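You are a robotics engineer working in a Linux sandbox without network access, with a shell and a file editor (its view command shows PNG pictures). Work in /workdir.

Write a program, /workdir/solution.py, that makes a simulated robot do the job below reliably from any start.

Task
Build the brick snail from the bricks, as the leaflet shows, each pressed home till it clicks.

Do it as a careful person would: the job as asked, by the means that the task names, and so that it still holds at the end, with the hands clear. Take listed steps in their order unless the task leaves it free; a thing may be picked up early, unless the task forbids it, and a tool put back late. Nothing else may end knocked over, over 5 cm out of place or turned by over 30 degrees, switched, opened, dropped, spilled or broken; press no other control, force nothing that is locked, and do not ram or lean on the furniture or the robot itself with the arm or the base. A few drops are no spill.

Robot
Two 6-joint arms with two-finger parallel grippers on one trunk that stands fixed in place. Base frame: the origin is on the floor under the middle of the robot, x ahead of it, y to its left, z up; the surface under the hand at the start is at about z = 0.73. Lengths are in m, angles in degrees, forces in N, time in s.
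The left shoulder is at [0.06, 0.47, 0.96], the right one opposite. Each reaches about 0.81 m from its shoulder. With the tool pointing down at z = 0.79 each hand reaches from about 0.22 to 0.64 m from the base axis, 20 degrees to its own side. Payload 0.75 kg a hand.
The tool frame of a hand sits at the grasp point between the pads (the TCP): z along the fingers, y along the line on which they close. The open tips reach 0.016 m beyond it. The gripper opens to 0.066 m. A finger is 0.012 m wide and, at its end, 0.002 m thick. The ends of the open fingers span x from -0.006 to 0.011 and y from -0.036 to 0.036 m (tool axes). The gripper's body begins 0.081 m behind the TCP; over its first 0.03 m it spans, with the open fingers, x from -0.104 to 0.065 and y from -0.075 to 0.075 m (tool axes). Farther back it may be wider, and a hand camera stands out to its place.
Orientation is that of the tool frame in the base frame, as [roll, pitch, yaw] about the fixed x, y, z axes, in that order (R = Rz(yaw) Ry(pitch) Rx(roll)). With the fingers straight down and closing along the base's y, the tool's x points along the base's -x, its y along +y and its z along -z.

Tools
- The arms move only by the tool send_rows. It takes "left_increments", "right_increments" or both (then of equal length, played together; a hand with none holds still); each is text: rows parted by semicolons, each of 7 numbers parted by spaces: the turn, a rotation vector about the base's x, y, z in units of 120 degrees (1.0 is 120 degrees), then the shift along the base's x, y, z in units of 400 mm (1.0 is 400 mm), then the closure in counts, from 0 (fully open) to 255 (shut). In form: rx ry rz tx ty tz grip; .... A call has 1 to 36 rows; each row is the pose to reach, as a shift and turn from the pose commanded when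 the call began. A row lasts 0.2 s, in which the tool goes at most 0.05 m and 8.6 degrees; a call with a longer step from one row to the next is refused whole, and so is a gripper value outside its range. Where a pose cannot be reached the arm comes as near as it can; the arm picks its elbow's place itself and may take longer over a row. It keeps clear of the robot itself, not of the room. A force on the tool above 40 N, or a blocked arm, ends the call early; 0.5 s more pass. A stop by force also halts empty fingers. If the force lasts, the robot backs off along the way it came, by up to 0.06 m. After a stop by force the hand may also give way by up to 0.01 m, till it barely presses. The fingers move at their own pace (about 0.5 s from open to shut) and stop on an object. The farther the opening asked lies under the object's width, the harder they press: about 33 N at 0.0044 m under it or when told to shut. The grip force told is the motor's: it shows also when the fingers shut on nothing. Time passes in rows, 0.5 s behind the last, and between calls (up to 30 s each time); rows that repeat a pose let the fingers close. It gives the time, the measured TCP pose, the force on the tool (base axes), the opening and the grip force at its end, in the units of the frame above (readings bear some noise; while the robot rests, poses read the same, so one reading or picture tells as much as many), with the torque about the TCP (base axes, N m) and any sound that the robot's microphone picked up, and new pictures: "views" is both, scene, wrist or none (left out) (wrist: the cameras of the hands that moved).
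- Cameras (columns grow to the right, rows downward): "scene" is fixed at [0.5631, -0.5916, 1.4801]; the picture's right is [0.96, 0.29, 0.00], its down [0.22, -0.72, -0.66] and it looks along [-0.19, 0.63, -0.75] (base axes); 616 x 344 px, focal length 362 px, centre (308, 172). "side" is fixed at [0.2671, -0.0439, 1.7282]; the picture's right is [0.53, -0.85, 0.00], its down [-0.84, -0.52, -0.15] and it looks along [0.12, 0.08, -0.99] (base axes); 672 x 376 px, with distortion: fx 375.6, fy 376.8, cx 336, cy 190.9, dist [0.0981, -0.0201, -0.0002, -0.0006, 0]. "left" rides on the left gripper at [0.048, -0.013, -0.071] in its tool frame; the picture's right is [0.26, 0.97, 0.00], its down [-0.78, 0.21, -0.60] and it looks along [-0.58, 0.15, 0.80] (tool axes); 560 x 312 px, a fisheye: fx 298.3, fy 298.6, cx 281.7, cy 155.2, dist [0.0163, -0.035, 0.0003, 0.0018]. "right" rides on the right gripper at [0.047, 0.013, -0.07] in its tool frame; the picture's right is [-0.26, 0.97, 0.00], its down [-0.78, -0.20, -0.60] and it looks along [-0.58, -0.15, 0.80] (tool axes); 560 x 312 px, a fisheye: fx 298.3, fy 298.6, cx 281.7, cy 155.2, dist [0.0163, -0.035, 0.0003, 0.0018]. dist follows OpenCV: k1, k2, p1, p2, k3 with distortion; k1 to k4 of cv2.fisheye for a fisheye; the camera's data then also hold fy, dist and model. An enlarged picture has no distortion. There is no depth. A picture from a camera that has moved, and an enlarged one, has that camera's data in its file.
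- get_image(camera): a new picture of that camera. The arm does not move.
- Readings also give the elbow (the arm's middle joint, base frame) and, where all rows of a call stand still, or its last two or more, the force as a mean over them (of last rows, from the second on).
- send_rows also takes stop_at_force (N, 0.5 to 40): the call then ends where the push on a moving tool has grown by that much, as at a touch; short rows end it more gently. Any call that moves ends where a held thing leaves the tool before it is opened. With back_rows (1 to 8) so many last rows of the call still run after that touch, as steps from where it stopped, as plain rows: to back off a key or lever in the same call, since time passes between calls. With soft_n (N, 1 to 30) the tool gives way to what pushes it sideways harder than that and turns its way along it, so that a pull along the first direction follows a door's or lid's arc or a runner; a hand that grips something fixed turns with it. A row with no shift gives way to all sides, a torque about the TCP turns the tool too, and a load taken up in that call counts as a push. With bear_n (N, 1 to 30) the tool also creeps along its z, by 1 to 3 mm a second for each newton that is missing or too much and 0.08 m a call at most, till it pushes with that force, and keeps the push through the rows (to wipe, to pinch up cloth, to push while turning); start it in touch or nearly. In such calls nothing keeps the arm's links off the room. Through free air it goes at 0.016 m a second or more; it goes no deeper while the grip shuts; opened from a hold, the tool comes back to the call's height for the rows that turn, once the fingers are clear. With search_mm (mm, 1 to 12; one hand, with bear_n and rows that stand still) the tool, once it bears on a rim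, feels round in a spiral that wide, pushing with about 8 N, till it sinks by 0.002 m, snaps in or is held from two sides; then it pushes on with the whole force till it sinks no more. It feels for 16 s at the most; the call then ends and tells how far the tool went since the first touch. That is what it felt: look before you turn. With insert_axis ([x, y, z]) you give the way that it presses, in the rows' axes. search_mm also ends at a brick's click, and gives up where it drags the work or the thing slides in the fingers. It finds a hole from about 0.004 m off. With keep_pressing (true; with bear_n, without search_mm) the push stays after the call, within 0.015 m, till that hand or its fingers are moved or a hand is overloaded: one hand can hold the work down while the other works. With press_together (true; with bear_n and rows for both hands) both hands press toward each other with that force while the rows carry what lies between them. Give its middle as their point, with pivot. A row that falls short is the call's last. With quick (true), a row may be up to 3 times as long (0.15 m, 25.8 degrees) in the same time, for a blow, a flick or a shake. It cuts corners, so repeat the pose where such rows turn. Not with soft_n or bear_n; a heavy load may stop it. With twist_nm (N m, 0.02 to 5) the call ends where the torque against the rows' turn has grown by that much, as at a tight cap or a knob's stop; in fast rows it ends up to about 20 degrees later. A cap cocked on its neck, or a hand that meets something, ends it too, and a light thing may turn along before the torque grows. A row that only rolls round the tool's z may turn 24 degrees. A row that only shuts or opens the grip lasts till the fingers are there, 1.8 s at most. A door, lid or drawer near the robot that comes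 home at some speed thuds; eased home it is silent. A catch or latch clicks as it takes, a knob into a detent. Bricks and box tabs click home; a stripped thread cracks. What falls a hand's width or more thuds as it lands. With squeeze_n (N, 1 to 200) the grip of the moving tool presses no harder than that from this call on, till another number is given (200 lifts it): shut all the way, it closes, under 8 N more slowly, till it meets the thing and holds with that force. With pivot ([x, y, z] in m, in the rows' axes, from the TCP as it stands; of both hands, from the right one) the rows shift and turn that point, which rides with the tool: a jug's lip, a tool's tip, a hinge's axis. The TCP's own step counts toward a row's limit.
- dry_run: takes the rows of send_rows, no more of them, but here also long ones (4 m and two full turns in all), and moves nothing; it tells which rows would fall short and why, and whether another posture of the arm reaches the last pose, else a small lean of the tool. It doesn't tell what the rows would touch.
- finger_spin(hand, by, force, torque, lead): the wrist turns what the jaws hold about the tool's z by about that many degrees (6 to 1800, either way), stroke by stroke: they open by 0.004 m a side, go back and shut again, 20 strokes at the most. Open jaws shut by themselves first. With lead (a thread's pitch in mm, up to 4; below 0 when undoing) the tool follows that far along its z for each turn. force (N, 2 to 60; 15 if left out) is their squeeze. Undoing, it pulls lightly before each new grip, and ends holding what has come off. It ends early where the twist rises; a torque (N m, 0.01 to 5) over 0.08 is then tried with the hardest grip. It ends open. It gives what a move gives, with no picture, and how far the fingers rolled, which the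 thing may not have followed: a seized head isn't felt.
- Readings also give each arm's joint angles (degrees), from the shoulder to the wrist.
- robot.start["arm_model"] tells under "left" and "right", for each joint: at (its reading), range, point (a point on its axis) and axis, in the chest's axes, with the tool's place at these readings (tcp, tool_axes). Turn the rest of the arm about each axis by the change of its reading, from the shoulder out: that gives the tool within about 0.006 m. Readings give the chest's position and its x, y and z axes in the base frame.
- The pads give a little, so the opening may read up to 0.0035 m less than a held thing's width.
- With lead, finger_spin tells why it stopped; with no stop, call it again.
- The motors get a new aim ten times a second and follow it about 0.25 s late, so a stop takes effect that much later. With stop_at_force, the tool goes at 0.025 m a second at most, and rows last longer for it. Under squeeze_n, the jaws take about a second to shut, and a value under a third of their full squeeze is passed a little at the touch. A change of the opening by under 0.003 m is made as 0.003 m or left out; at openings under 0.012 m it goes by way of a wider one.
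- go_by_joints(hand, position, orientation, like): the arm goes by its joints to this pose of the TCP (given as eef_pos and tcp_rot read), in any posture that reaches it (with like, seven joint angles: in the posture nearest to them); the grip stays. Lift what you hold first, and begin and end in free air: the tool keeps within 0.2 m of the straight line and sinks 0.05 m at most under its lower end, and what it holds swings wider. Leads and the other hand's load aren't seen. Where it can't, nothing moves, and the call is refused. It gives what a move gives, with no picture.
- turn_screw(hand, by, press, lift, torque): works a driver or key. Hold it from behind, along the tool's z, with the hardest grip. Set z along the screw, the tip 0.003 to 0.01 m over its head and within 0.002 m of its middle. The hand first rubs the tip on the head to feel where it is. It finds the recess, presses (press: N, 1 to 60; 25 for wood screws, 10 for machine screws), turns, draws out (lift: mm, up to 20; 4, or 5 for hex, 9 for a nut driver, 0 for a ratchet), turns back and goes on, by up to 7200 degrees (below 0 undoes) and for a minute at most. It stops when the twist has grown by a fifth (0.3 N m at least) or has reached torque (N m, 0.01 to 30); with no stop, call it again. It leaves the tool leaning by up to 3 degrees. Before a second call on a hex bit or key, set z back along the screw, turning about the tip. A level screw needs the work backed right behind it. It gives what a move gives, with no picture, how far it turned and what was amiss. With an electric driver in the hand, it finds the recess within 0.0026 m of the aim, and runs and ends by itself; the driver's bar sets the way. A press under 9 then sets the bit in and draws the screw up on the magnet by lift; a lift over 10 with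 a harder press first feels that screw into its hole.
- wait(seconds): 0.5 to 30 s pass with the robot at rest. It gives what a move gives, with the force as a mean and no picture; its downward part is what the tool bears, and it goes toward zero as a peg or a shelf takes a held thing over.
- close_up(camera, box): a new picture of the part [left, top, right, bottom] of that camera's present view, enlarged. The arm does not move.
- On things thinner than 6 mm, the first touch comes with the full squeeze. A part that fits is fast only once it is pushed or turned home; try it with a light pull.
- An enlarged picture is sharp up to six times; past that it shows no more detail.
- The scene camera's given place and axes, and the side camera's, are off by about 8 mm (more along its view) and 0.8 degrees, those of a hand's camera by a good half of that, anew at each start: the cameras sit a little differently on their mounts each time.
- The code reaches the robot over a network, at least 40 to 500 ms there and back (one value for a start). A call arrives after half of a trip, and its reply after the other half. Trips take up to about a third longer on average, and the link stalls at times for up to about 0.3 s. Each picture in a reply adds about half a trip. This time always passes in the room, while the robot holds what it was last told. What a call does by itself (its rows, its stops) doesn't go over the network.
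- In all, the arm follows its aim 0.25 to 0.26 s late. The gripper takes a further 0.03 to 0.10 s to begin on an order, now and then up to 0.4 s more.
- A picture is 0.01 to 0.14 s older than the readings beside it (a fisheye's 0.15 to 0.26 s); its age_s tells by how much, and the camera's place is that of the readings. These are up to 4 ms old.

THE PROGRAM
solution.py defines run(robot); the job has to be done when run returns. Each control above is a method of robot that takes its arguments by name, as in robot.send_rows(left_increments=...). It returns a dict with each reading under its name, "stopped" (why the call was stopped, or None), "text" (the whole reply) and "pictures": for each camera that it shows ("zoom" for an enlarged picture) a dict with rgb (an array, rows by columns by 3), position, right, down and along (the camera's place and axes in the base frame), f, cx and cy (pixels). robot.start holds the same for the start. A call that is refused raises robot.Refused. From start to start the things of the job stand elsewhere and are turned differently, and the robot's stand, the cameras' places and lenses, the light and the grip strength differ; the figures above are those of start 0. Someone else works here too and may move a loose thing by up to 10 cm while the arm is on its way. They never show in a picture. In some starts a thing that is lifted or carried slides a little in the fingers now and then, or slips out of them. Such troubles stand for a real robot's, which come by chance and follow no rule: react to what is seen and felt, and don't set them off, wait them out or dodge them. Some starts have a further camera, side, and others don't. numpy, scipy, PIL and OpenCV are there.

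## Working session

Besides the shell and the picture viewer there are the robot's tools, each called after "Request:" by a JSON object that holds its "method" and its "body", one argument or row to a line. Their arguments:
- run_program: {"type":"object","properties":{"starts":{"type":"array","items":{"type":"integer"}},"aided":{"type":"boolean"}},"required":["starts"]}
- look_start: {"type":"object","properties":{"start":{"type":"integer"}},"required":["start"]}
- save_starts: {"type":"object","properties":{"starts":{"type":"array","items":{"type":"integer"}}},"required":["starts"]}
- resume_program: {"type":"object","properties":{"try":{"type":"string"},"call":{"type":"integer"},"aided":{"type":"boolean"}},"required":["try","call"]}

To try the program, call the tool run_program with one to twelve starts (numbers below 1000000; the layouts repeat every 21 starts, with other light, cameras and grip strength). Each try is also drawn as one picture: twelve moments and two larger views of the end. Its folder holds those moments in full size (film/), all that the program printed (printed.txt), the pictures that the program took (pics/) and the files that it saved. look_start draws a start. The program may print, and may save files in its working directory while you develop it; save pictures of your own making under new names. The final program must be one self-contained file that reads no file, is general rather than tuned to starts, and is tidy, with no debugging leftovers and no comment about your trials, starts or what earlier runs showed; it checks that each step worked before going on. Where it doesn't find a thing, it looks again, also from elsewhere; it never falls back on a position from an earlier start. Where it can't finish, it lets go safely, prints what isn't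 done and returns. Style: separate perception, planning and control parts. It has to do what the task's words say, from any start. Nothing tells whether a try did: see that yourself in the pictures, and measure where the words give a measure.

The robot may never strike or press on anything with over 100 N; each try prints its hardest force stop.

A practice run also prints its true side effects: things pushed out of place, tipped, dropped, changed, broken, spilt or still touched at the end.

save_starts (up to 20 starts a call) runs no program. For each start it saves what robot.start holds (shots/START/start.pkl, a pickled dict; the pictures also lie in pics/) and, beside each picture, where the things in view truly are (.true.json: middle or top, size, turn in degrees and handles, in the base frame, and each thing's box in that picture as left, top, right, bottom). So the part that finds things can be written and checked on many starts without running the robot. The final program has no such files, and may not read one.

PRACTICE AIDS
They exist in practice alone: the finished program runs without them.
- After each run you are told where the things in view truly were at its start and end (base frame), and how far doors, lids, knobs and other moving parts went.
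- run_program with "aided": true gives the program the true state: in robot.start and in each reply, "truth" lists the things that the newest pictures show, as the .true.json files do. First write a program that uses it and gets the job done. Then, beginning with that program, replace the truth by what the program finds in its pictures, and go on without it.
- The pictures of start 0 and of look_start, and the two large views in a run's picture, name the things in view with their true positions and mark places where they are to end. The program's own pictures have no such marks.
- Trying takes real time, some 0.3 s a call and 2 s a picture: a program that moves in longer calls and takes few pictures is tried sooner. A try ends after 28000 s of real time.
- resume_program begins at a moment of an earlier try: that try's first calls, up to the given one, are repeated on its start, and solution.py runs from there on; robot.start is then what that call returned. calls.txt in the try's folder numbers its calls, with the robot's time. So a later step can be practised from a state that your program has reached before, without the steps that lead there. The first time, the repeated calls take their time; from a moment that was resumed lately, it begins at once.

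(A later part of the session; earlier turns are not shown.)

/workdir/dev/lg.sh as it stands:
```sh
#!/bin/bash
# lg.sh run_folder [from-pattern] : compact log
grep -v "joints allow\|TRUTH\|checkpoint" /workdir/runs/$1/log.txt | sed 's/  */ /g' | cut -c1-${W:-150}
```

```bash
cd /workdir; cat src/k_job.py src/i_hand.py
```

```text
# ======================================================================================
# Control: the job.
# ======================================================================================

TRIES_PER_BRICK = 6


class Unfinished(Exception):
    """The job cannot go on."""


class Job:
    def __init__(self, robot):
        self.robot, self.layout = robot, Layout()
        self.hands = [Hand(robot, side, self.layout) for side in ("left", "right")]
        self.chains = [hand.chain for hand in self.hands]
        pictures = robot.start["pictures"]
        self.zooms = {camera: zoom_boxes(View(pictures[camera])) for camera in ("side", "scene") if camera in pictures}
        self.builder = None
        self.unsure = set()

    def use(self, chain):
        """Takes the other arm out of the way and returns the hand of this one, ready for work."""
        hand, other = sorted(self.hands, key=lambda hand: hand.chain is not chain)
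        if other.miss(other.parked) > 0.03:
            other.stand_by()
        if hand.miss(hand.parked) < 0.03:
            hand.stand_by()
        if not hand.has_bearings:
            hand.take_bearings()
        return hand

    def overviews(self):
        """Views from above: first those of the fixed cameras, then those of the hands from several places."""
        for hand in self.hands:
            hand.park()
        for camera, boxes in self.zooms.items():
            yield from_above([View(self.robot.close_up(camera=camera, box=box)["pictures"]["zoom"]) for box in boxes])
        for hand in self.hands:
            hand.stand_by()
            hand.grip(FULL_OPENING)
            for lookout in hand.lookouts:
                hand.go(lookout)
                yield from_above([hand.look()])
            hand.park()

    def look_over(self):
        layout = self.layout
        census = survey(self.overviews(), layout.model(), layout.missing(), layout.doubted, layout.ground)
        if not census:
            raise Setback("the plate is not to be seen")
        layout.take_in(census)
        draw_plan(self) #D

    def relay(self, piece, keep_off=()):
        """Brings a brick a step nearer to lying where the building arm can take it."""
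        plans = self.chains, self.builder, self.layout, piece, keep_off
        relay = plan_relay(*plans)
        if relay:
            return self.carry(piece, relay, keep_off)
        graspable = any(grasp.cost < RISKY for chain in self.chains for grasp in grasps(chain, self.layout, piece))
        drag = None if graspable or piece.kind is ROUND else plan_drag(self.chains, self.layout, piece)
        if drag:
            log('DRAG', piece, piece.pose[:2, 3], drag.move, 'lean', drag.tool[:2, 2]) #D
            self.use(drag.chain).drag(piece, drag.tool, drag.move)
            return self.look_over()
        way = plan_making_way(*plans)
        if not way:
            raise Setback(f"the {piece} cannot be taken where it lies")
        log('WAY') #D
        return self.relay(*way)

    def carry(self, piece, relay, keep_off):
        hand = self.use(relay.chain)
        log('RELAY', piece, piece.pose[:2, 3], hand.side, '%.2f' % relay.grasp.cost, relay.grasp.opening, 'lean', relay.grasp.tool[:2, 2]) #D
        if hand.pick_up(piece, relay.grasp):
            hand.put_down(self.free_pose(hand, keep_off, otherwise=relay.target))

    def free_pose(self, hand, keep_off=(), otherwise=None):
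        """Where a hand best puts down the brick that it holds."""
        _, target = best_put_down(hand.chain, self.builder, self.layout, hand.load, inverse(hand.held),
                                  hand.opening + 10 * MM, keep_off)
        log('  to', None if target is None else target[:2, 3]) #D
        return otherwise if target is None else target

    def prepare_site(self):
        """Sees to it that one arm reaches all places that are still empty."""
        layout = self.layout
        for _ in range(8):
            if self.builder and seat_margins(self.builder, layout.plate.pose, layout.missing()) > -10 * MM:
                return
            site = plan_site(self.chains, layout)
            if not site:
                raise Setback("the plate cannot be brought within reach")
            self.builder, layout.plate.pose, goal = site
            log('SITE', self.builder.shoulder, fmt(difference(goal, layout.plate.pose))) #D
            if goal is not layout.plate.pose:
                obstacles = in_the_way(layout, goal)
                if obstacles:
                    self.relay(obstacles[0], sweep(layout.plate.pose, goal))
                else:
                    self.use(self.builder).slide_plate(goal)

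    def fetch(self, place):
        """Gets a brick for this place into the building hand."""
        layout = self.layout
        for _ in range(7):
            pieces = [piece for piece in layout.loose if piece.matches(place)]
            if not pieces:
                raise Setback(f"no loose {place} is to be seen")
            options = [(building_grasp(self.builder, layout, piece, place), piece) for piece in pieces]
            grasp, piece = min(options, key=lambda option: (option[0].cost if option[0] else np.inf,
                                                           apart(option[1].pose, shift(*self.builder.shoulder))))
            if grasp:
                hand = self.use(self.builder)
                log('PICK', piece, piece.pose[:2, 3], '%.2f' % grasp.cost, grasp.opening) #D
                if hand.pick_up(piece, grasp):
                    return hand
            else:
                self.relay(piece)
        raise Setback(f"the {place} cannot be brought within reach")

    def add(self, place):
        self.prepare_site()
        self.mend()
        hand = self.fetch(place)
        hand.set_brick(place)
        self.layout.built.append(place)
        self.unsure.add(place)
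        self.make_fast(hand, place)

    def make_fast(self, hand, place):
        """Presses from above until the brick has clicked and is seen to be home."""
        clicked = False
        for _ in range(4):
            clicked = clicked or "click" in hand.sounds
            self.mend()
            rise, = hand.inspect([place])
            if clicked and rise < HOME:
                return self.unsure.discard(place)
            if not clicked and rise == np.inf:
                self.unsure.discard(place)
                self.layout.built.remove(place)
                raise Setback(f"the {place} has not stayed on its place")
            hand.press_from_above(place)
            log('  TOP', hand.sounds) #D

    def mend(self):
        """If a brick was heard to come off its studs, presses on the model until it has clicked back."""
        if any(hand.popped for hand in self.hands):
            hand = self.use(self.builder)
            for place in topmost(self.layout):
                hand.press_from_above(place)
                log('  MEND', place, hand.sounds) #D
                if "click" in hand.sounds:
                    break
            for hand in self.hands:
                hand.popped = False

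    def free_hands(self):
        """Puts down what a hand still holds, on a free spot or else where it came from."""
        for hand in self.hands:
            if hand.load and hand.opening > 8 * MM and hand.load.kind is not PLATE:
                hand.go(raised(hand.tool, 15 * MM), pace=0.4)
                hand.put_down(self.free_pose(hand, otherwise=hand.load.pose))
            elif hand.load:
                hand.let_go()

    def build(self):
        tries, lost = dict.fromkeys(LEAFLET, 0), True
        while self.layout.missing():
            place = self.layout.missing()[0]
            tries[place] += 1
            if tries[place] > TRIES_PER_BRICK:
                raise Unfinished(f"the {place} could not be set")
            try:
                if lost:
                    self.free_hands()
                    self.look_over()
                lost = False
                log('=====', place); checkpoint(self) #D
                self.add(place)
            except Setback as trouble:
                log('SETBACK', trouble) #D
                print(f"Setback with the {place}: {trouble}.")
                lost = True
        hand = self.use(self.builder)
        hand.press_from_above(HEAD, 18)
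        log('FINAL', hand.sounds) #D

    def withdraw(self):
        for step in [self.free_hands] + [hand.stand_by for hand in self.hands]:
            try:
                step()
            except Setback as trouble:
                print(f"Setback in withdrawing: {trouble}.")

    def report(self):
        for place in self.layout.missing():
            print(f"Not done: the {place} of layer {round(place.pose[2, 3] / BRICK_HEIGHT) + 1} is not set.")
        for place in self.unsure:
            print(f"Not sure: the {place} is set, but was not both heard and seen to go home.")
        if not self.layout.missing() and not self.unsure:
            print("The snail is built; every brick clicked and was seen in its place.")


def run(robot):
    job = Job(robot)
    try:
        job.build()
    except (Unfinished, Setback) as trouble:
        print(f"Stopped: {trouble}.")
    job.withdraw()
    job.report()


# ======================================================================================
# Control: taking, carrying and setting bricks.
# ======================================================================================

HOVER, RESTING, HOME = 6.5 * MM, 4.2 * MM, 2.2 * MM


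class Hand(Arm):
    """An arm at work on the layout. `load` is the piece in its fingers, `held` that piece's pose in the tool."""

    def __init__(self, robot, side, layout):
        super().__init__(robot, side)
        self.layout, self.load, self.held, self.held_score = layout, None, None, None
        self.has_bearings = False
        outward = np.sign(self.chain.shoulder[1])
        self.ready = flat_pose(0.3, 0.42 * outward, 0.98, 0) @ DOWN
        self.parked = self._post(70 * DEG * outward, 0.22, 0.98)
        self.lookouts = [self._post(-inward * DEG * outward, span, 0.92)
                         for inward, span in ((20, 0.22), (58, 0.27), (62, 0.47), (36, 0.45), (12, 0.45))]

    def _post(self, bearing, span, height):
        return flat_pose(*self.chain.shoulder[:2], height, bearing) @ shift(span) @ DOWN

    def travel(self, goal, pace=1.0):
        """Goes up, across and down to the goal, no higher than the things on the way call for."""
        points = hand_points(self.opening)
        if self.load:
            points = np.r_[points, apply(self.held, self.load.kind.corners)]
        start = self.tool
        height = passing_height(self.chain, self.layout, start, goal, points)
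        way = [raised(frame, height - frame[2, 3]) for frame in (start, goal) if height > frame[2, 3]]
        self.go(*way, goal, pace=pace)
        self.check_load()

    def check_load(self):
        if self.load and self.opening < 8 * MM:
            raise Setback(f"the {self.load} is not in the hand")

    def stand_by(self):
        if self.miss(self.ready) > 0.03:
            self.go(raised(self.tool, max(0.87 - self.tool[2, 3], 0)), self.ready)

    def park(self):
        if self.miss(self.parked) > 0.03:
            self.stand_by()
            self.go(self.parked)

    def sight(self, view, bodies, guess, radius, screens=()):
        """Fits a level group within `radius` of the guess. Returns the fit if it is a good one."""
        kind = bodies[0][0]
        yaws = np.arange(-2, 3) * min(5 * DEG, 2 * MM / kind.half[0]) if radius > 10 * MM and kind.symmetry else [0]
        unsure = covariance(10 * MM, 0.5 * MM, 0.1 * DEG, 5 * DEG)
        for rise, view.glare in ((0, 0), (0, GLARE), (6 * MM, GLARE), (-6 * MM, GLARE)):
            middle = raised(guess, rise)
            search = Search(view, apply(middle, UP * (kind.height + 2 * MM)), radius, norm(kind.half) + 25 * MM, 0.8 * MM)
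            tries = [search.best(bodies, middle @ flat_pose(0, 0, 0, yaw), screens) for yaw in yaws]
            fit = self.measure(view, bodies, max(tries, key=lambda found: found[0])[1], unsure, 3 * MM, screens)
            fit = self.measure(view, bodies, view.frame @ fit.pose, unsure, 1 * MM, screens)
            if kind is PLATE and radius > PITCH / 2:
                fit = self.measure(view, bodies, view.frame @ count_studs(view, bodies, fit.pose, guess, screens), unsure, 1 * MM, screens)
            log('    sight', kind.form, kind.columns, 'rise', rise, '%.2f %.2f n%d' % (fit.score, fit.stud_score, fit.count), fmt(difference(view.frame @ fit.pose, guess))) #D
            if fit.score > GOOD_FIT and fit.count > 30:
                return fit
        save(draw(view, bodies, fit.pose), 'lost') #D
        return None

    def locate(self, piece, radius):
        """Looks for a piece and for what lies next to it, and notes where they are."""
        view = self.look()
        bodies = self.layout.model() if piece.kind is PLATE else piece.kind.alone
        fit = self.sight(view, bodies, piece.pose, radius)
        if not fit:
            self.layout.doubted.append(piece.pose)
            raise Setback(f"the {piece} is not where it was seen")
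        save(draw(view, bodies, fit.pose), 'locate') #D
        self.learn(view, fit, piece.pose, covariance(8 * MM, 0.3 * MM, 0.05 * DEG, 1.5 * DEG))
        found = levelled(view.frame @ fit.pose, piece.pose[2, 3])
        moved = found[:3, 3] - piece.pose[:3, 3]
        piece.pose = found
        for other in self.layout.loose:
            if other is not piece and apart(other.pose, found) < norm(other.kind.half) + norm(piece.kind.half) + 30 * MM:
                other.pose = shift(*moved) @ other.pose
        return view

    def take_bearings(self):
        """Finds the camera's place on the hand and a first correction of the joints, over a brick."""
        self.stand_by()
        self.grip(FULL_OPENING)
        views = [self.look()]
        piece = min((piece for piece in self.layout.loose if piece.kind is not ROUND), default=self.layout.plate,
                    key=lambda piece: abs(apart(piece.pose, shift(*self.chain.shoulder)) - 0.42))
        outward = (piece.pose[:3, 3] - self.chain.shoulder)[:2]
        spot = self.chain.shoulder[:2] + unit(outward) * min(norm(outward), 0.55)
        for yaw in (25, -25, 0):
            self.travel(flat_pose(*spot, TABLE + 0.1, np.arctan2(*outward[::-1]) + yaw * DEG) @ DOWN)
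            views.append(self.look())
        self.mount, score = fit_mount(views, self.mount, self.opening)
        log('  mount', score, self.mount[:3, 3]) #D
        self.locate(piece, 35 * MM)
        self.has_bearings = True

    def take(self, piece, grasp):
        """Brings the open fingers round a piece by sight and shuts them on it.

        Returns False if, seen from near by, the piece is out of reach for this grasp.
        """
        self.grip(grasp.opening)
        self.travel(raised(piece.pose @ grasp.tool, 55 * MM))
        self.layout.foiled.append(piece.pose @ grasp.tool)
        self.locate(piece, 28 * MM)
        if not within_reach(self.chain, piece.pose @ grasp.tool):
            log('  BEYOND', (self.chain.solve(piece.pose @ grasp.tool) - self.chain.bias) / DEG) #D
            return False
        self.go(raised(piece.pose @ grasp.tool, 24 * MM), pace=0.6)
        self.locate(piece, 6 * MM)
        if not self.dip(piece.pose @ grasp.tool, 17 * MM):
            raise Setback(f"the fingers do not get down to the {piece}")
        seen = inverse(self.tool) @ piece.pose
        self.grip(0)
        log('    shut', self.opening, self.squeeze) #D
        self.load, self.held, self.held_score = piece, between_the_pads(seen, piece.kind), 0.66
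        self.check_load()
        return True

    def pick_up(self, piece, grasp):
        if not self.take(piece, grasp):
            return False
        self.layout.loose.remove(piece)
        self.go(raised(self.tool, 28 * MM), pace=0.5)
        self.check_load()
        self.see_load(self.look())
        self.layout.foiled.pop()
        return True

    def see_load(self, view):
        """Finds how the brick lies in the fingers; it may have slid."""
        fit = fit_held(view, self.load.kind, self.mount, self.held, self.held_score - 0.08)
        log('    held %.2f n%d' % (fit.score, fit.count), fmt(difference(self.mount @ fit.pose, self.held))) #D
        if fit.score < (0.36 if norm(difference(self.mount @ fit.pose, self.held)[:3]) < 1.5 * MM else 0.5):
            save(draw(view, self.load.kind.alone, fit.pose), 'badheld') #D
            raise Setback(f"the {self.load} does not lie right in the hand")
        self.held, self.held_score = self.mount @ fit.pose, fit.score

    def let_go(self):
        """Opens a little, so as not to touch anything else, and draws the fingers out upward."""
        margin = 4.5 * MM if self.load.kind is PLATE else 9 * MM
        self.grip(self.opening + margin)
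        self.load = None
        self.go(raised(self.tool, 30 * MM), pace=0.5)

    def put_down(self, target):
        """Sets the brick on the table, level, and lets go once the table carries it."""
        piece = self.load
        self.travel(raised(target, 30 * MM) @ inverse(self.held))
        self.see_load(self.look())
        for depth in (3 * MM, 6 * MM, 10 * MM):
            goal = raised(target, -depth) @ inverse(self.held)
            self.go(goal, pace=0.3, into_touch=True)
            if self.tool[2, 3] > goal[2, 3] + 1.8 * MM:
                break
        piece.pose = levelled(self.tool @ self.held)
        self.layout.loose.append(piece)
        self.let_go()

    def slide_plate(self, goal):
        """Pinches the plate by its studs and slides it over the table."""
        plate = self.layout.plate
        grasp = next((grasp for grasp in grasps(self.chain, self.layout, plate)
                      if within_reach(self.chain, goal @ grasp.tool)
                      and abs(self.chain.solve(goal @ grasp.tool) - self.chain.solve(plate.pose @ grasp.tool))[5] < np.pi), None)
        if not grasp:
            raise Setback("the plate cannot be taken hold of")
        log('  plate grasp', grasp.cost, fmt(difference(grasp.tool, DOWN))) #D
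        if not self.take(plate, grasp):
            return
        self.go(raised(goal, 1 * MM) @ inverse(self.held), pace=0.3, into_touch=True)
        self.go(raised(goal, -1 * MM) @ inverse(self.held), into_touch=True)
        plate.pose = levelled(self.tool @ self.held)
        self.let_go()
        self.locate(plate, 20 * MM)
        self.layout.foiled.pop()

    def drag(self, piece, touch, move):
        """Rests the shut fingers lightly on a brick and draws it over the table."""
        self.grip(40 * MM)
        self.travel(raised(piece.pose @ touch, 45 * MM))
        self.layout.foiled.append(piece.pose @ touch)
        self.locate(piece, 28 * MM)
        self.grip(0)
        self.settle(raised(piece.pose @ touch, 12 * MM), 2 * MM)
        pressed = raised(piece.pose @ touch, -3 * MM)
        self.go(pressed, pace=0.3, into_touch=True)
        self.go(shift(*move) @ pressed, pace=0.2, into_touch=True)
        self.go(raised(self.tool, 30 * MM), pace=0.5)

    def see_site(self, *radii, stuck_at=None):
        """Finds the held brick and the plate in one picture. Returns whether the plate hangs on the brick."""
        self.check_load()
        view, plate, model = self.look(), self.layout.plate, self.layout.model()
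        self.see_load(view)
        brick = inverse(self.mount) @ self.held
        screens = [(self.load.kind, brick)]
        if stuck_at is not None and hangs_on(view, model, brick, stuck_at, screens):
            return True
        fits = (self.sight(view, model, plate.pose, radius, screens) for radius in radii)
        fit = next(filter(None, fits), None)
        if not fit:
            raise Setback("the plate is not where it was seen")
        save(draw(view, self.load.kind.alone, brick, draw(view, model, fit.pose, screens=screens), (255, 0, 255)), 'site') #D
        self.learn(view, fit, plate.pose, covariance(8 * MM, 0.3 * MM, 0.05 * DEG, 1.5 * DEG))
        plate.pose = view.frame @ fit.pose
        return False

    def offset(self, target):
        log('    REL', fmt(difference(inverse(self.layout.plate.pose) @ self.tool @ self.held, target))) #D
        return offset_from(self.layout.plate.pose @ target, self.tool @ self.held, self.load.kind)

    def find_studs(self, place, target):
        """Sets the held brick down again and again, until it sinks onto its studs."""
        layout = self.layout
        away = layout.plate.pose[:3, :3] @ open_side(layout, place)

        def tool_at(height):
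            return layout.plate.pose @ raised(target, height) @ inverse(self.held)

        self.travel(raised(self.run_up(tool_at(HOVER), away), 27 * MM))
        self.see_site(28 * MM)
        touched = None
        for attempt in range(30):
            self.go(*[] if touched is None else [raised(touched, 7 * MM)], self.run_up(tool_at(HOVER), away), pace=0.4)
            if self.see_site(6 * MM, 28 * MM, stuck_at=None if touched is None else target):
                log('  HANGS') #D
                self.go(touched, pace=0.3, into_touch=True)
                return self.press_held()
            self.swoop(tool_at(HOVER), tool_at(2.2 * MM), tool_at(RESTING), max(0.6 - 0.1 * attempt, 0.35))
            sideways, height = self.offset(target)
            if "click" in self.sounds or ((sideways < 1.3 * MM or height < 3 * MM) and self.sinks(target)):
                log('  SET', place, 'attempts', attempt + 1, self.sounds) #D
                return None
            if self.popped:
                raise Setback("a brick of the model has come loose")
            touched = self.tool
        raise Setback(f"the {self.load} does not find its studs")

    def sinks(self, target):
        """Leans on the brick where it has landed. Returns whether its studs have taken it in."""
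        if self.load.kind is ROUND:
            return self.ease_in()
        self.push(min(1.1 * self.squeeze, 24))
        if "click" not in self.sounds:
            self.see_site(6 * MM, 28 * MM)
        if "click" in self.sounds or sum(self.offset(target)) > 3.5 * MM:
            self.push(0)
            return "click" in self.sounds
        self.press_held()
        if "click" not in self.sounds:
            self.see_site(6 * MM, 28 * MM)
        return "click" in self.sounds or self.offset(target)[1] < HOME

    def press_held(self):
        if self.load.kind is ROUND:
            self.ease_in()
        else:
            self.press(min(1.2 * self.squeeze, 32))

    def ease_in(self):
        """Presses a round brick harder step by step, as long as it gives. Returns whether it did.

        It stands on the overhang, which bears little: so the push leans toward the neck.
        """
        heights = []
        for force in np.arange(2, 12, 1.2):
            self.push(force, self.layout.plate.pose[:3, :3] @ (-0.2, 0, -1))
            heights.append(self.tool[2, 3])
            if self.sounds or (len(heights) > 3 and heights[-4] - heights[-1] < 0.6 * MM):
                break
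        self.push(0)
        return "click" in self.sounds or heights[0] - heights[-1] > 1.2 * MM

    def press(self, most):
        """Presses harder step by step until something is heard."""
        for force in np.arange(min(most, 20), most + 1, 3):
            if not self.sounds and norm(self.force) < 34:
                self.push(force)
        self.push(0)

    def set_brick(self, place):
        """Sets the held brick on its studs, presses it and lets go."""
        targets = seatings(self.chain, self.layout, place, inverse(self.held))
        if not targets:
            raise Setback(f"the {self.load} cannot be set as it is held")
        self.sounds = ""
        self.find_studs(place, targets[0][1])
        self.push(0)
        self.let_go()

    def press_from_above(self, place, most=32):
        """Presses on a brick's studs with the finger ends."""
        kind, plate = place.kind, self.layout.plate
        self.grip(0 if kind is ROUND else PITCH - 2 * MM)
        holds = [shift(*pressing_spot(place)) @ twin @ shift(z=FINGER_TIP) @ DOWN for twin in (ROUND if kind is ROUND else FOUR).twins()]
        hold = min(holds, key=lambda hold: norm(self.chain.solve(plate.pose @ hold) - self.joints))
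        self.travel(raised(plate.pose @ hold, 30 * MM))
        self.locate(plate, 12 * MM)
        self.settle(raised(plate.pose @ hold, 9 * MM), 1.8 * MM)
        self.sounds = ""
        self.go(raised(plate.pose @ hold, -1 * MM), pace=0.2, into_touch=True)
        if kind is ROUND:
            self.ease_in()
        else:
            self.press(most)
        self.go(raised(self.tool, 30 * MM), pace=0.5)

    def inspect(self, places):
        """How far each of these bricks stands off its place; one that is not seen there is far off."""
        self.grip(FULL_OPENING)
        view, model = self.locate(self.layout.plate, 12 * MM), self.layout.model()
        seen = self.sight(view, model, self.layout.plate.pose, 4 * MM).pose
        return [misfit(view, model, seen, place) for place in places]
```

```bash
cd /workdir; W=200 dev/lg.sh 033_start5 | sed -n 117,236p
```

```text
PICK yellow 2x4 brick [ 0.268 -0.1 ] 0.63 0.0476
 go [ -0.4 0.1 -1.2 | -0.0 -0.0 -0.1] t 184 w 0.0476 [-2.58, -4.83, 0.66] sync [-0.74 -0.063 -1.446]
 sight brick 4 rise 0 0.79 0.91 n361 [ -2.3 2.4 -1.2 | -0.0 0.2 -0.4]
 pic 16 locate
 go [ -0.5 -1.7 -0.5 | -0.1 0.1 0.0] t 186 w 0.0476 [0.71, 1.38, 2.51] sync [-0.618 0.137 0.335]
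 sight brick 4 rise 0 0.76 0.90 n361 [ 0.3 0.2 -0.1 | 0.1 0.1 -0.0]
 pic 17 locate
 go [ -0.3 -0.1 0.5 | 0.1 0.1 -0.4] t 188 w 0.0476 [-2.1, -4.11, 2.0] sync [-0.923 0.026 -1.425]
 go [ 0.6 0.6 0.6 | 0.0 -0.1 -0.3] t 189 w 0.0476 [0.4, 0.53, 2.28] sync [-0.616 0.056 0.257]
 shut 0.0304 23.9
 go [ 0.2 -0.7 0.9 | 0.1 -0.1 -0.3] t 192 w 0.0304 [0.19, 0.25, -3.89] sync [0.311 0.454 0.042]
 held 0.73 n339 [ -0.6 -0.2 -0.3 | 0.1 -0.1 -0.3]
 go [ -0.8 -2.0 -0.2 | -0.1 0.1 -0.5] t 195 w 0.0304 [-5.28, -5.62, 0.6] sync [-1.317 0.393 -2.438]
 held 0.73 n339 [ 0.2 0.0 -0.4 | 0.1 0.2 0.1]
 sight plate 12 rise 0 0.85 0.89 n610 [ 1.3 -0.9 1.7 | -0.2 -0.2 0.1]
 pic 18 site
 go [ -0.7 -0.3 -1.0 | 0.0 0.1 -0.0] t 196 w 0.0304 [-0.74, -0.7, 1.73] sync [-0.754 0.137 -0.438]
 held 0.75 n339 [ -0.0 -0.1 -0.1 | 0.2 -0.0 0.0]
 sight plate 12 rise 0 0.80 0.87 n613 [ -0.1 -0.0 -0.4 | -0.0 0.0 0.0]
 pic 19 site
 REL [ -0.1 -1.2 4.4 | 0.1 -0.0 -0.1]
 push 24 [7.06, 8.46, 25.22] sync [-0.207 0.868 3.261] xyz [ 410.072 -109.47 767.21 ] w 0.0304
 held 0.70 n338 [ -0.1 -0.1 -0.4 | 0.2 -0.3 0.2]
 sight plate 12 rise 0 0.80 0.87 n657 [ 1.1 1.0 -0.3 | 0.1 0.0 -0.0]
 pic 20 site
 REL [ 0.4 -2.6 4.2 | 0.4 0.2 -0.1]
 push 0 [0.71, 0.71, 1.49] sync [0.096 0.287 0.104] xyz [ 409.891 -110.181 767.764] w 0.0304
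 go [ -0.7 -0.6 -1.2 | -0.1 0.4 -0.1] t 205 w 0.0304 [-5.13, -5.76, 1.1] sync [-0.863 -0.305 -1.995]
 held 0.75 n338 [ -0.1 0.0 -0.2 | -0.0 -0.0 0.0]
 hang? 0.15 [ 0.9 -0.4 12.0 | 0.3 5.7 -0.4]
 sight plate 12 rise 0 0.80 0.87 n606 [ -0.2 -1.9 0.1 | -0.1 -0.1 0.1]
 pic 21 site
 REL [ -1.8 -1.3 4.4 | -0.3 -0.1 0.1]
 go [ 0.1 -1.9 -2.0 | -0.3 0.1 -0.1] t 209 w 0.0304 [-4.41, -4.98, 1.23] sync [-0.849 0.036 -2.194]
 held 0.75 n337 [ -0.1 -0.0 -0.0 | 0.1 -0.3 0.0]
 hang? 0.16 [ 0.2 -0.5 9.7 | 2.5 3.2 0.5]
 sight plate 12 rise 0 0.80 0.87 n621 [ 0.4 -0.2 0.4 | 0.0 0.0 0.0]
 pic 22 site
 REL [ 1.4 -0.4 3.2 | -0.0 -0.1 -0.0]
 go [ 1.7 -1.3 -1.7 | -0.1 -0.3 0.1] t 214 w 0.0304 [-5.51, -5.77, 0.73] sync [-0.948 -0.142 -2.64 ]
 held 0.74 n339 [ -0.2 -0.1 0.1 | 0.3 -0.3 0.0]
 hang? 0.80 [ -0.3 0.2 4.9 | 0.4 -3.2 -0.0]
 HANGS
 go [ 0.7 0.8 1.1 | -0.0 -0.3 -0.1] t 216 w 0.0304 [4.12, 5.41, 4.03] sync [0.666 0.321 2.268]
 push 20.0 [4.62, 5.53, 24.39] sync [-0.183 0.956 1.745] xyz [ 412.598 -111.623 766.596] w 0.0304
 push 23.0 [5.61, 6.41, 25.79] sync [-0.178 0.689 2.45 ] xyz [ 412.616 -111.766 765.87 ] w 0.0304
 push 26.0 [6.63, 7.7, 26.39] sync [-0.368 0.91 2.668] xyz [ 412.673 -112.045 764.318] w 0.0304
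 push 29.0 [5.18, 5.8, 28.75] sync [-0.507 0.89 2.088] xyz [ 410.849 -114.127 761.265] w 0.0304
 push 0 [-1.87, -1.34, 1.5] sync [ 0.048 -0.146 -0.322] xyz [ 410.926 -114.283 761.891] w 0.0304
 push 0 [-1.71, -1.72, -0.59] sync [-0.165 -0.228 -0.587] xyz [ 411.233 -114.371 761.993] w 0.0304
 go [ 1.4 0.5 -0.0 | 0.2 -0.2 0.1] t 228 w 0.0398 [0.85, 1.32, -3.85] sync [0.598 0.379 0.292]
 sight plate 12 rise 0 0.64 0.68 n1366 [ -0.4 -2.1 0.2 | -0.1 0.0 0.2]
 pic 23 locate
 sight plate 12 rise 0 0.64 0.68 n1366 [ 0.0 0.0 0.0 | -0.0 -0.0 0.0]
 misfit yellow 2x4 brick 0.74 n317 [ 0.2 -0.8 4.0 | 1.0 0.3 0.1]
 go [ -0.0 -0.2 -1.2 | 0.0 -0.1 0.2] t 232 w 0.0137 [2.5, 2.89, -3.23] sync [0.75 0.363 1.009]
 sight plate 12 rise 0 0.68 0.71 n1039 [ 0.2 0.1 0.1 | 0.0 -0.2 -0.0]
 pic 24 locate
 go [ -1.1 -0.8 -1.5 | -0.1 0.1 0.2] t 234 w 0.0137 [0.79, 1.33, 2.26] sync [-0.572 0.027 0.316]
 go [ 0.5 -1.5 -1.8 | -0.1 0.3 0.2] t 235 w 0.0137 [6.01, 6.31, -3.21] sync [1.084 0.055 2.741]
 go [ 1.8 0.1 -0.6 | -0.0 -0.1 -0.2] t 237 w 0.0137 [-4.83, -5.1, 1.82] sync [-0.77 -0.374 -2.14 ]
 go [ -1.1 -1.9 -1.3 | -0.4 0.3 0.0] t 238 w 0.0137 [5.96, 6.54, -3.18] sync [0.875 0.269 2.743]
 go [ 0.2 0.2 -1.2 | -0.2 -0.1 0.1] t 240 w 0.0137 [-5.01, -5.15, 1.19] sync [-0.865 -0.274 -2.117]
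 go [ 0.8 0.3 4.8 | 0.1 -0.4 0.1] t 241 w 0.0144 [-0.16, 0.3, 13.67] sync [-0.003 0.536 0.123]
 push 20 [7.57, 7.64, 27.01] sync [0.222 1.413 2.986] xyz [ 412.424 -112.885 779.64 ] w 0.014
 push 23 [8.05, 9.05, 30.21] sync [0.221 1.724 3.293] xyz [ 412.278 -112.842 779.589] w 0.014
 push 26 [6.79, 7.6, 34.03] sync [0.32 1.627 3.219] xyz [ 412.115 -113.006 779.535] w 0.014
 push 0 [-0.28, -0.15, 0.29] sync [-0.122 0.149 0.058] xyz [ 411.981 -113.755 780.26 ] w 0.0137
 go [ -0.9 -0.7 -0.5 | -0.2 0.1 0.3] t 249 w 0.0137 [-0.21, 0.12, -3.48] sync [0.49 0.437 0.108]
 TOP 
 sight plate 12 rise 0 0.65 0.69 n1430 [ 0.2 0.8 -0.1 | 0.0 -0.0 0.1]
 pic 25 locate
 sight plate 12 rise 0 0.65 0.69 n1430 [ -0.0 0.0 -0.0 | 0.0 -0.0 0.0]
 misfit yellow 2x4 brick 0.76 n334 [ 0.4 -0.7 4.2 | 1.2 0.3 0.2]
 go [ 0.1 -1.0 -0.9 | -0.0 -0.1 -0.1] t 254 w 0.014 [-5.12, -5.76, 0.97] sync [-1.038 0.083 -2.611]
 sight plate 12 rise 0 0.68 0.72 n1048 [ 0.4 -0.2 -0.4 | -0.0 -0.0 -0.0]
 pic 26 locate
 go [ -1.4 -1.6 -1.8 | -0.2 0.1 -0.0] t 256 w 0.014 [0.88, 0.7, 1.94] sync [-0.688 0.174 0.085]
 go [ -1.3 -3.1 -0.7 | -0.1 0.4 -0.0] t 257 w 0.014 [5.5, 5.99, -3.04] sync [0.596 0.609 2.125]
 go [ 0.4 -0.8 0.8 | 0.0 -0.1 0.2] t 258 w 0.014 [-4.52, -4.45, 1.72] sync [-1.109 0.024 -2.064]
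 go [ 2.1 1.1 5.2 | 0.4 -0.4 0.1] t 260 w 0.014 [-0.72, -1.55, 9.28] sync [-0.466 0.315 -0.508]
 push 20 [5.91, 6.57, 27.4] sync [0.184 1.294 2.318] xyz [ 414.179 -111.592 779.885] w 0.014
 push 23 [7.07, 7.41, 30.73] sync [0.329 1.294 2.92 ] xyz [ 414.193 -111.584 779.887] w 0.014
 push 26 [7.47, 8.76, 35.41] sync [0.503 1.662 3.144] xyz [ 413.926 -111.415 779.861] w 0.014
 push 0 [-0.24, -0.15, 1.1] sync [-0.07 0.26 -0.036] xyz [ 413.802 -112.101 780.658] w 0.014
 go [ -0.7 -0.8 0.0 | -0.2 0.1 0.3] t 268 w 0.014 [0.1, -0.04, -4.09] sync [0.385 0.299 0.151]
 TOP 
 sight plate 12 rise 0 0.64 0.68 n1394 [ -0.3 -0.0 0.5 | -0.1 0.1 0.0]
 pic 27 locate
 sight plate 12 rise 0 0.64 0.67 n1394 [ 0.0 0.0 0.1 | -0.0 0.0 0.0]
 misfit yellow 2x4 brick 0.77 n334 [ 0.2 -0.6 4.2 | 1.2 0.2 0.5]
 go [ 0.1 -0.8 1.3 | 0.1 -0.1 0.1] t 273 w 0.0137 [-5.03, -6.37, 0.94] sync [-1.282 0.052 -2.588]
 sight plate 12 rise 0 0.68 0.70 n1059 [ 0.1 0.0 0.1 | -0.0 -0.0 -0.0]
 pic 28 locate
 go [ -1.0 -1.8 -0.5 | 0.0 0.1 0.0] t 275 w 0.0137 [0.93, 0.78, 2.27] sync [-0.852 0.405 0.106]
 go [ 0.2 -0.9 -0.1 | 0.2 0.2 0.1] t 276 w 0.0137 [5.64, 5.98, -3.46] sync [0.78 0.328 2.483]
 go [ 0.5 -1.3 -0.5 | -0.0 0.0 0.2] t 277 w 0.0137 [-5.3, -5.59, 0.92] sync [-1.069 -0.114 -2.211]
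 go [ 2.0 0.4 4.7 | 0.3 -0.4 0.2] t 279 w 0.014 [-1.48, -2.13, 8.53] sync [-0.634 0.298 -0.891]
 push 20 [7.65, 8.0, 26.01] sync [0.12 1.456 3.046] xyz [ 414.166 -112.228 779.419] w 0.014
 push 23 [8.03, 8.83, 30.6] sync [0.275 1.717 3.298] xyz [ 414.107 -112.349 779.297] w 0.014
 push 26 [8.19, 9.4, 34.2] sync [0.277 1.988 3.259] xyz [ 413.971 -112.441 779.218] w 0.0137
 push 0 [1.06, 1.0, -1.65] sync [0.1 0.09 0.573] xyz [ 412.786 -114.203 776.786] w 0.0137
 go [ -0.9 -0.7 0.3 | -0.2 0.1 0.3] t 287 w 0.0137 [-0.36, 0.22, -3.65] sync [0.407 0.346 0.158]
 TOP 
 sight plate 12 rise 0 0.75 0.82 n1397 [ -1.3 -1.1 -0.2 | 0.1 -0.2 0.1]
 pic 29 locate
 sight plate 12 rise 0 0.75 0.82 n1397 [ -0.0 -0.0 -0.1 | 0.0 -0.1 -0.0]
 misfit yellow 2x4 brick 0.78 n317 [ 0.0 0.1 0.8 | 0.8 0.7 -0.1]
 go [ 0.1 -1.1 -0.0 | -0.1 -0.2 0.1] t 292 w 0.014 [-5.12, -5.59, 0.82] sync [-1.146 0.067 -2.421]
 sight plate 12 rise 0 0.79 0.85 n1054 [ -0.1 -0.0 -0.2 | 0.1 0.0 0.1]
 pic 30 locate
 go [ -1.5 -0.7 -0.7 | -0.0 0.1 0.1] t 294 w 0.014 [0.5, 0.36, 2.3] sync [-0.737 0.167 0.163]
 go [ 1.0 0.1 1.5 | 0.0 -0.3 0.2] t 295 w 0.014 [-4.25, -3.98, 3.9] sync [-0.917 0.11 -1.938]
 push 20 [7.82, 8.54, 25.33] sync [0.162 1.262 2.975] xyz [ 412.132 -113.439 776.02 ] w 0.014
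 push 23 [6.49, 8.07, 30.94] sync [0.304 1.307 2.702] xyz [ 412.046 -113.477 775.891] w 0.014
 push 26 [7.42, 8.35, 35.75] sync [0.54 1.458 2.975] xyz [ 411.751 -113.38 775.89 ] w 0.0137
 push 0 [0.18, 0.4, 0.48] sync [-0.049 0.243 0.105] xyz [ 411.95 -113.76 776.392] w 0.014
 go [ -0.4 0.0 0.3 | 0.0 0.0 0.2] t 303 w 0.014 [-0.03, 0.32, -3.84] sync [0.426 0.301 0.051]
 TOP 
===== yellow 2x2 slope
```

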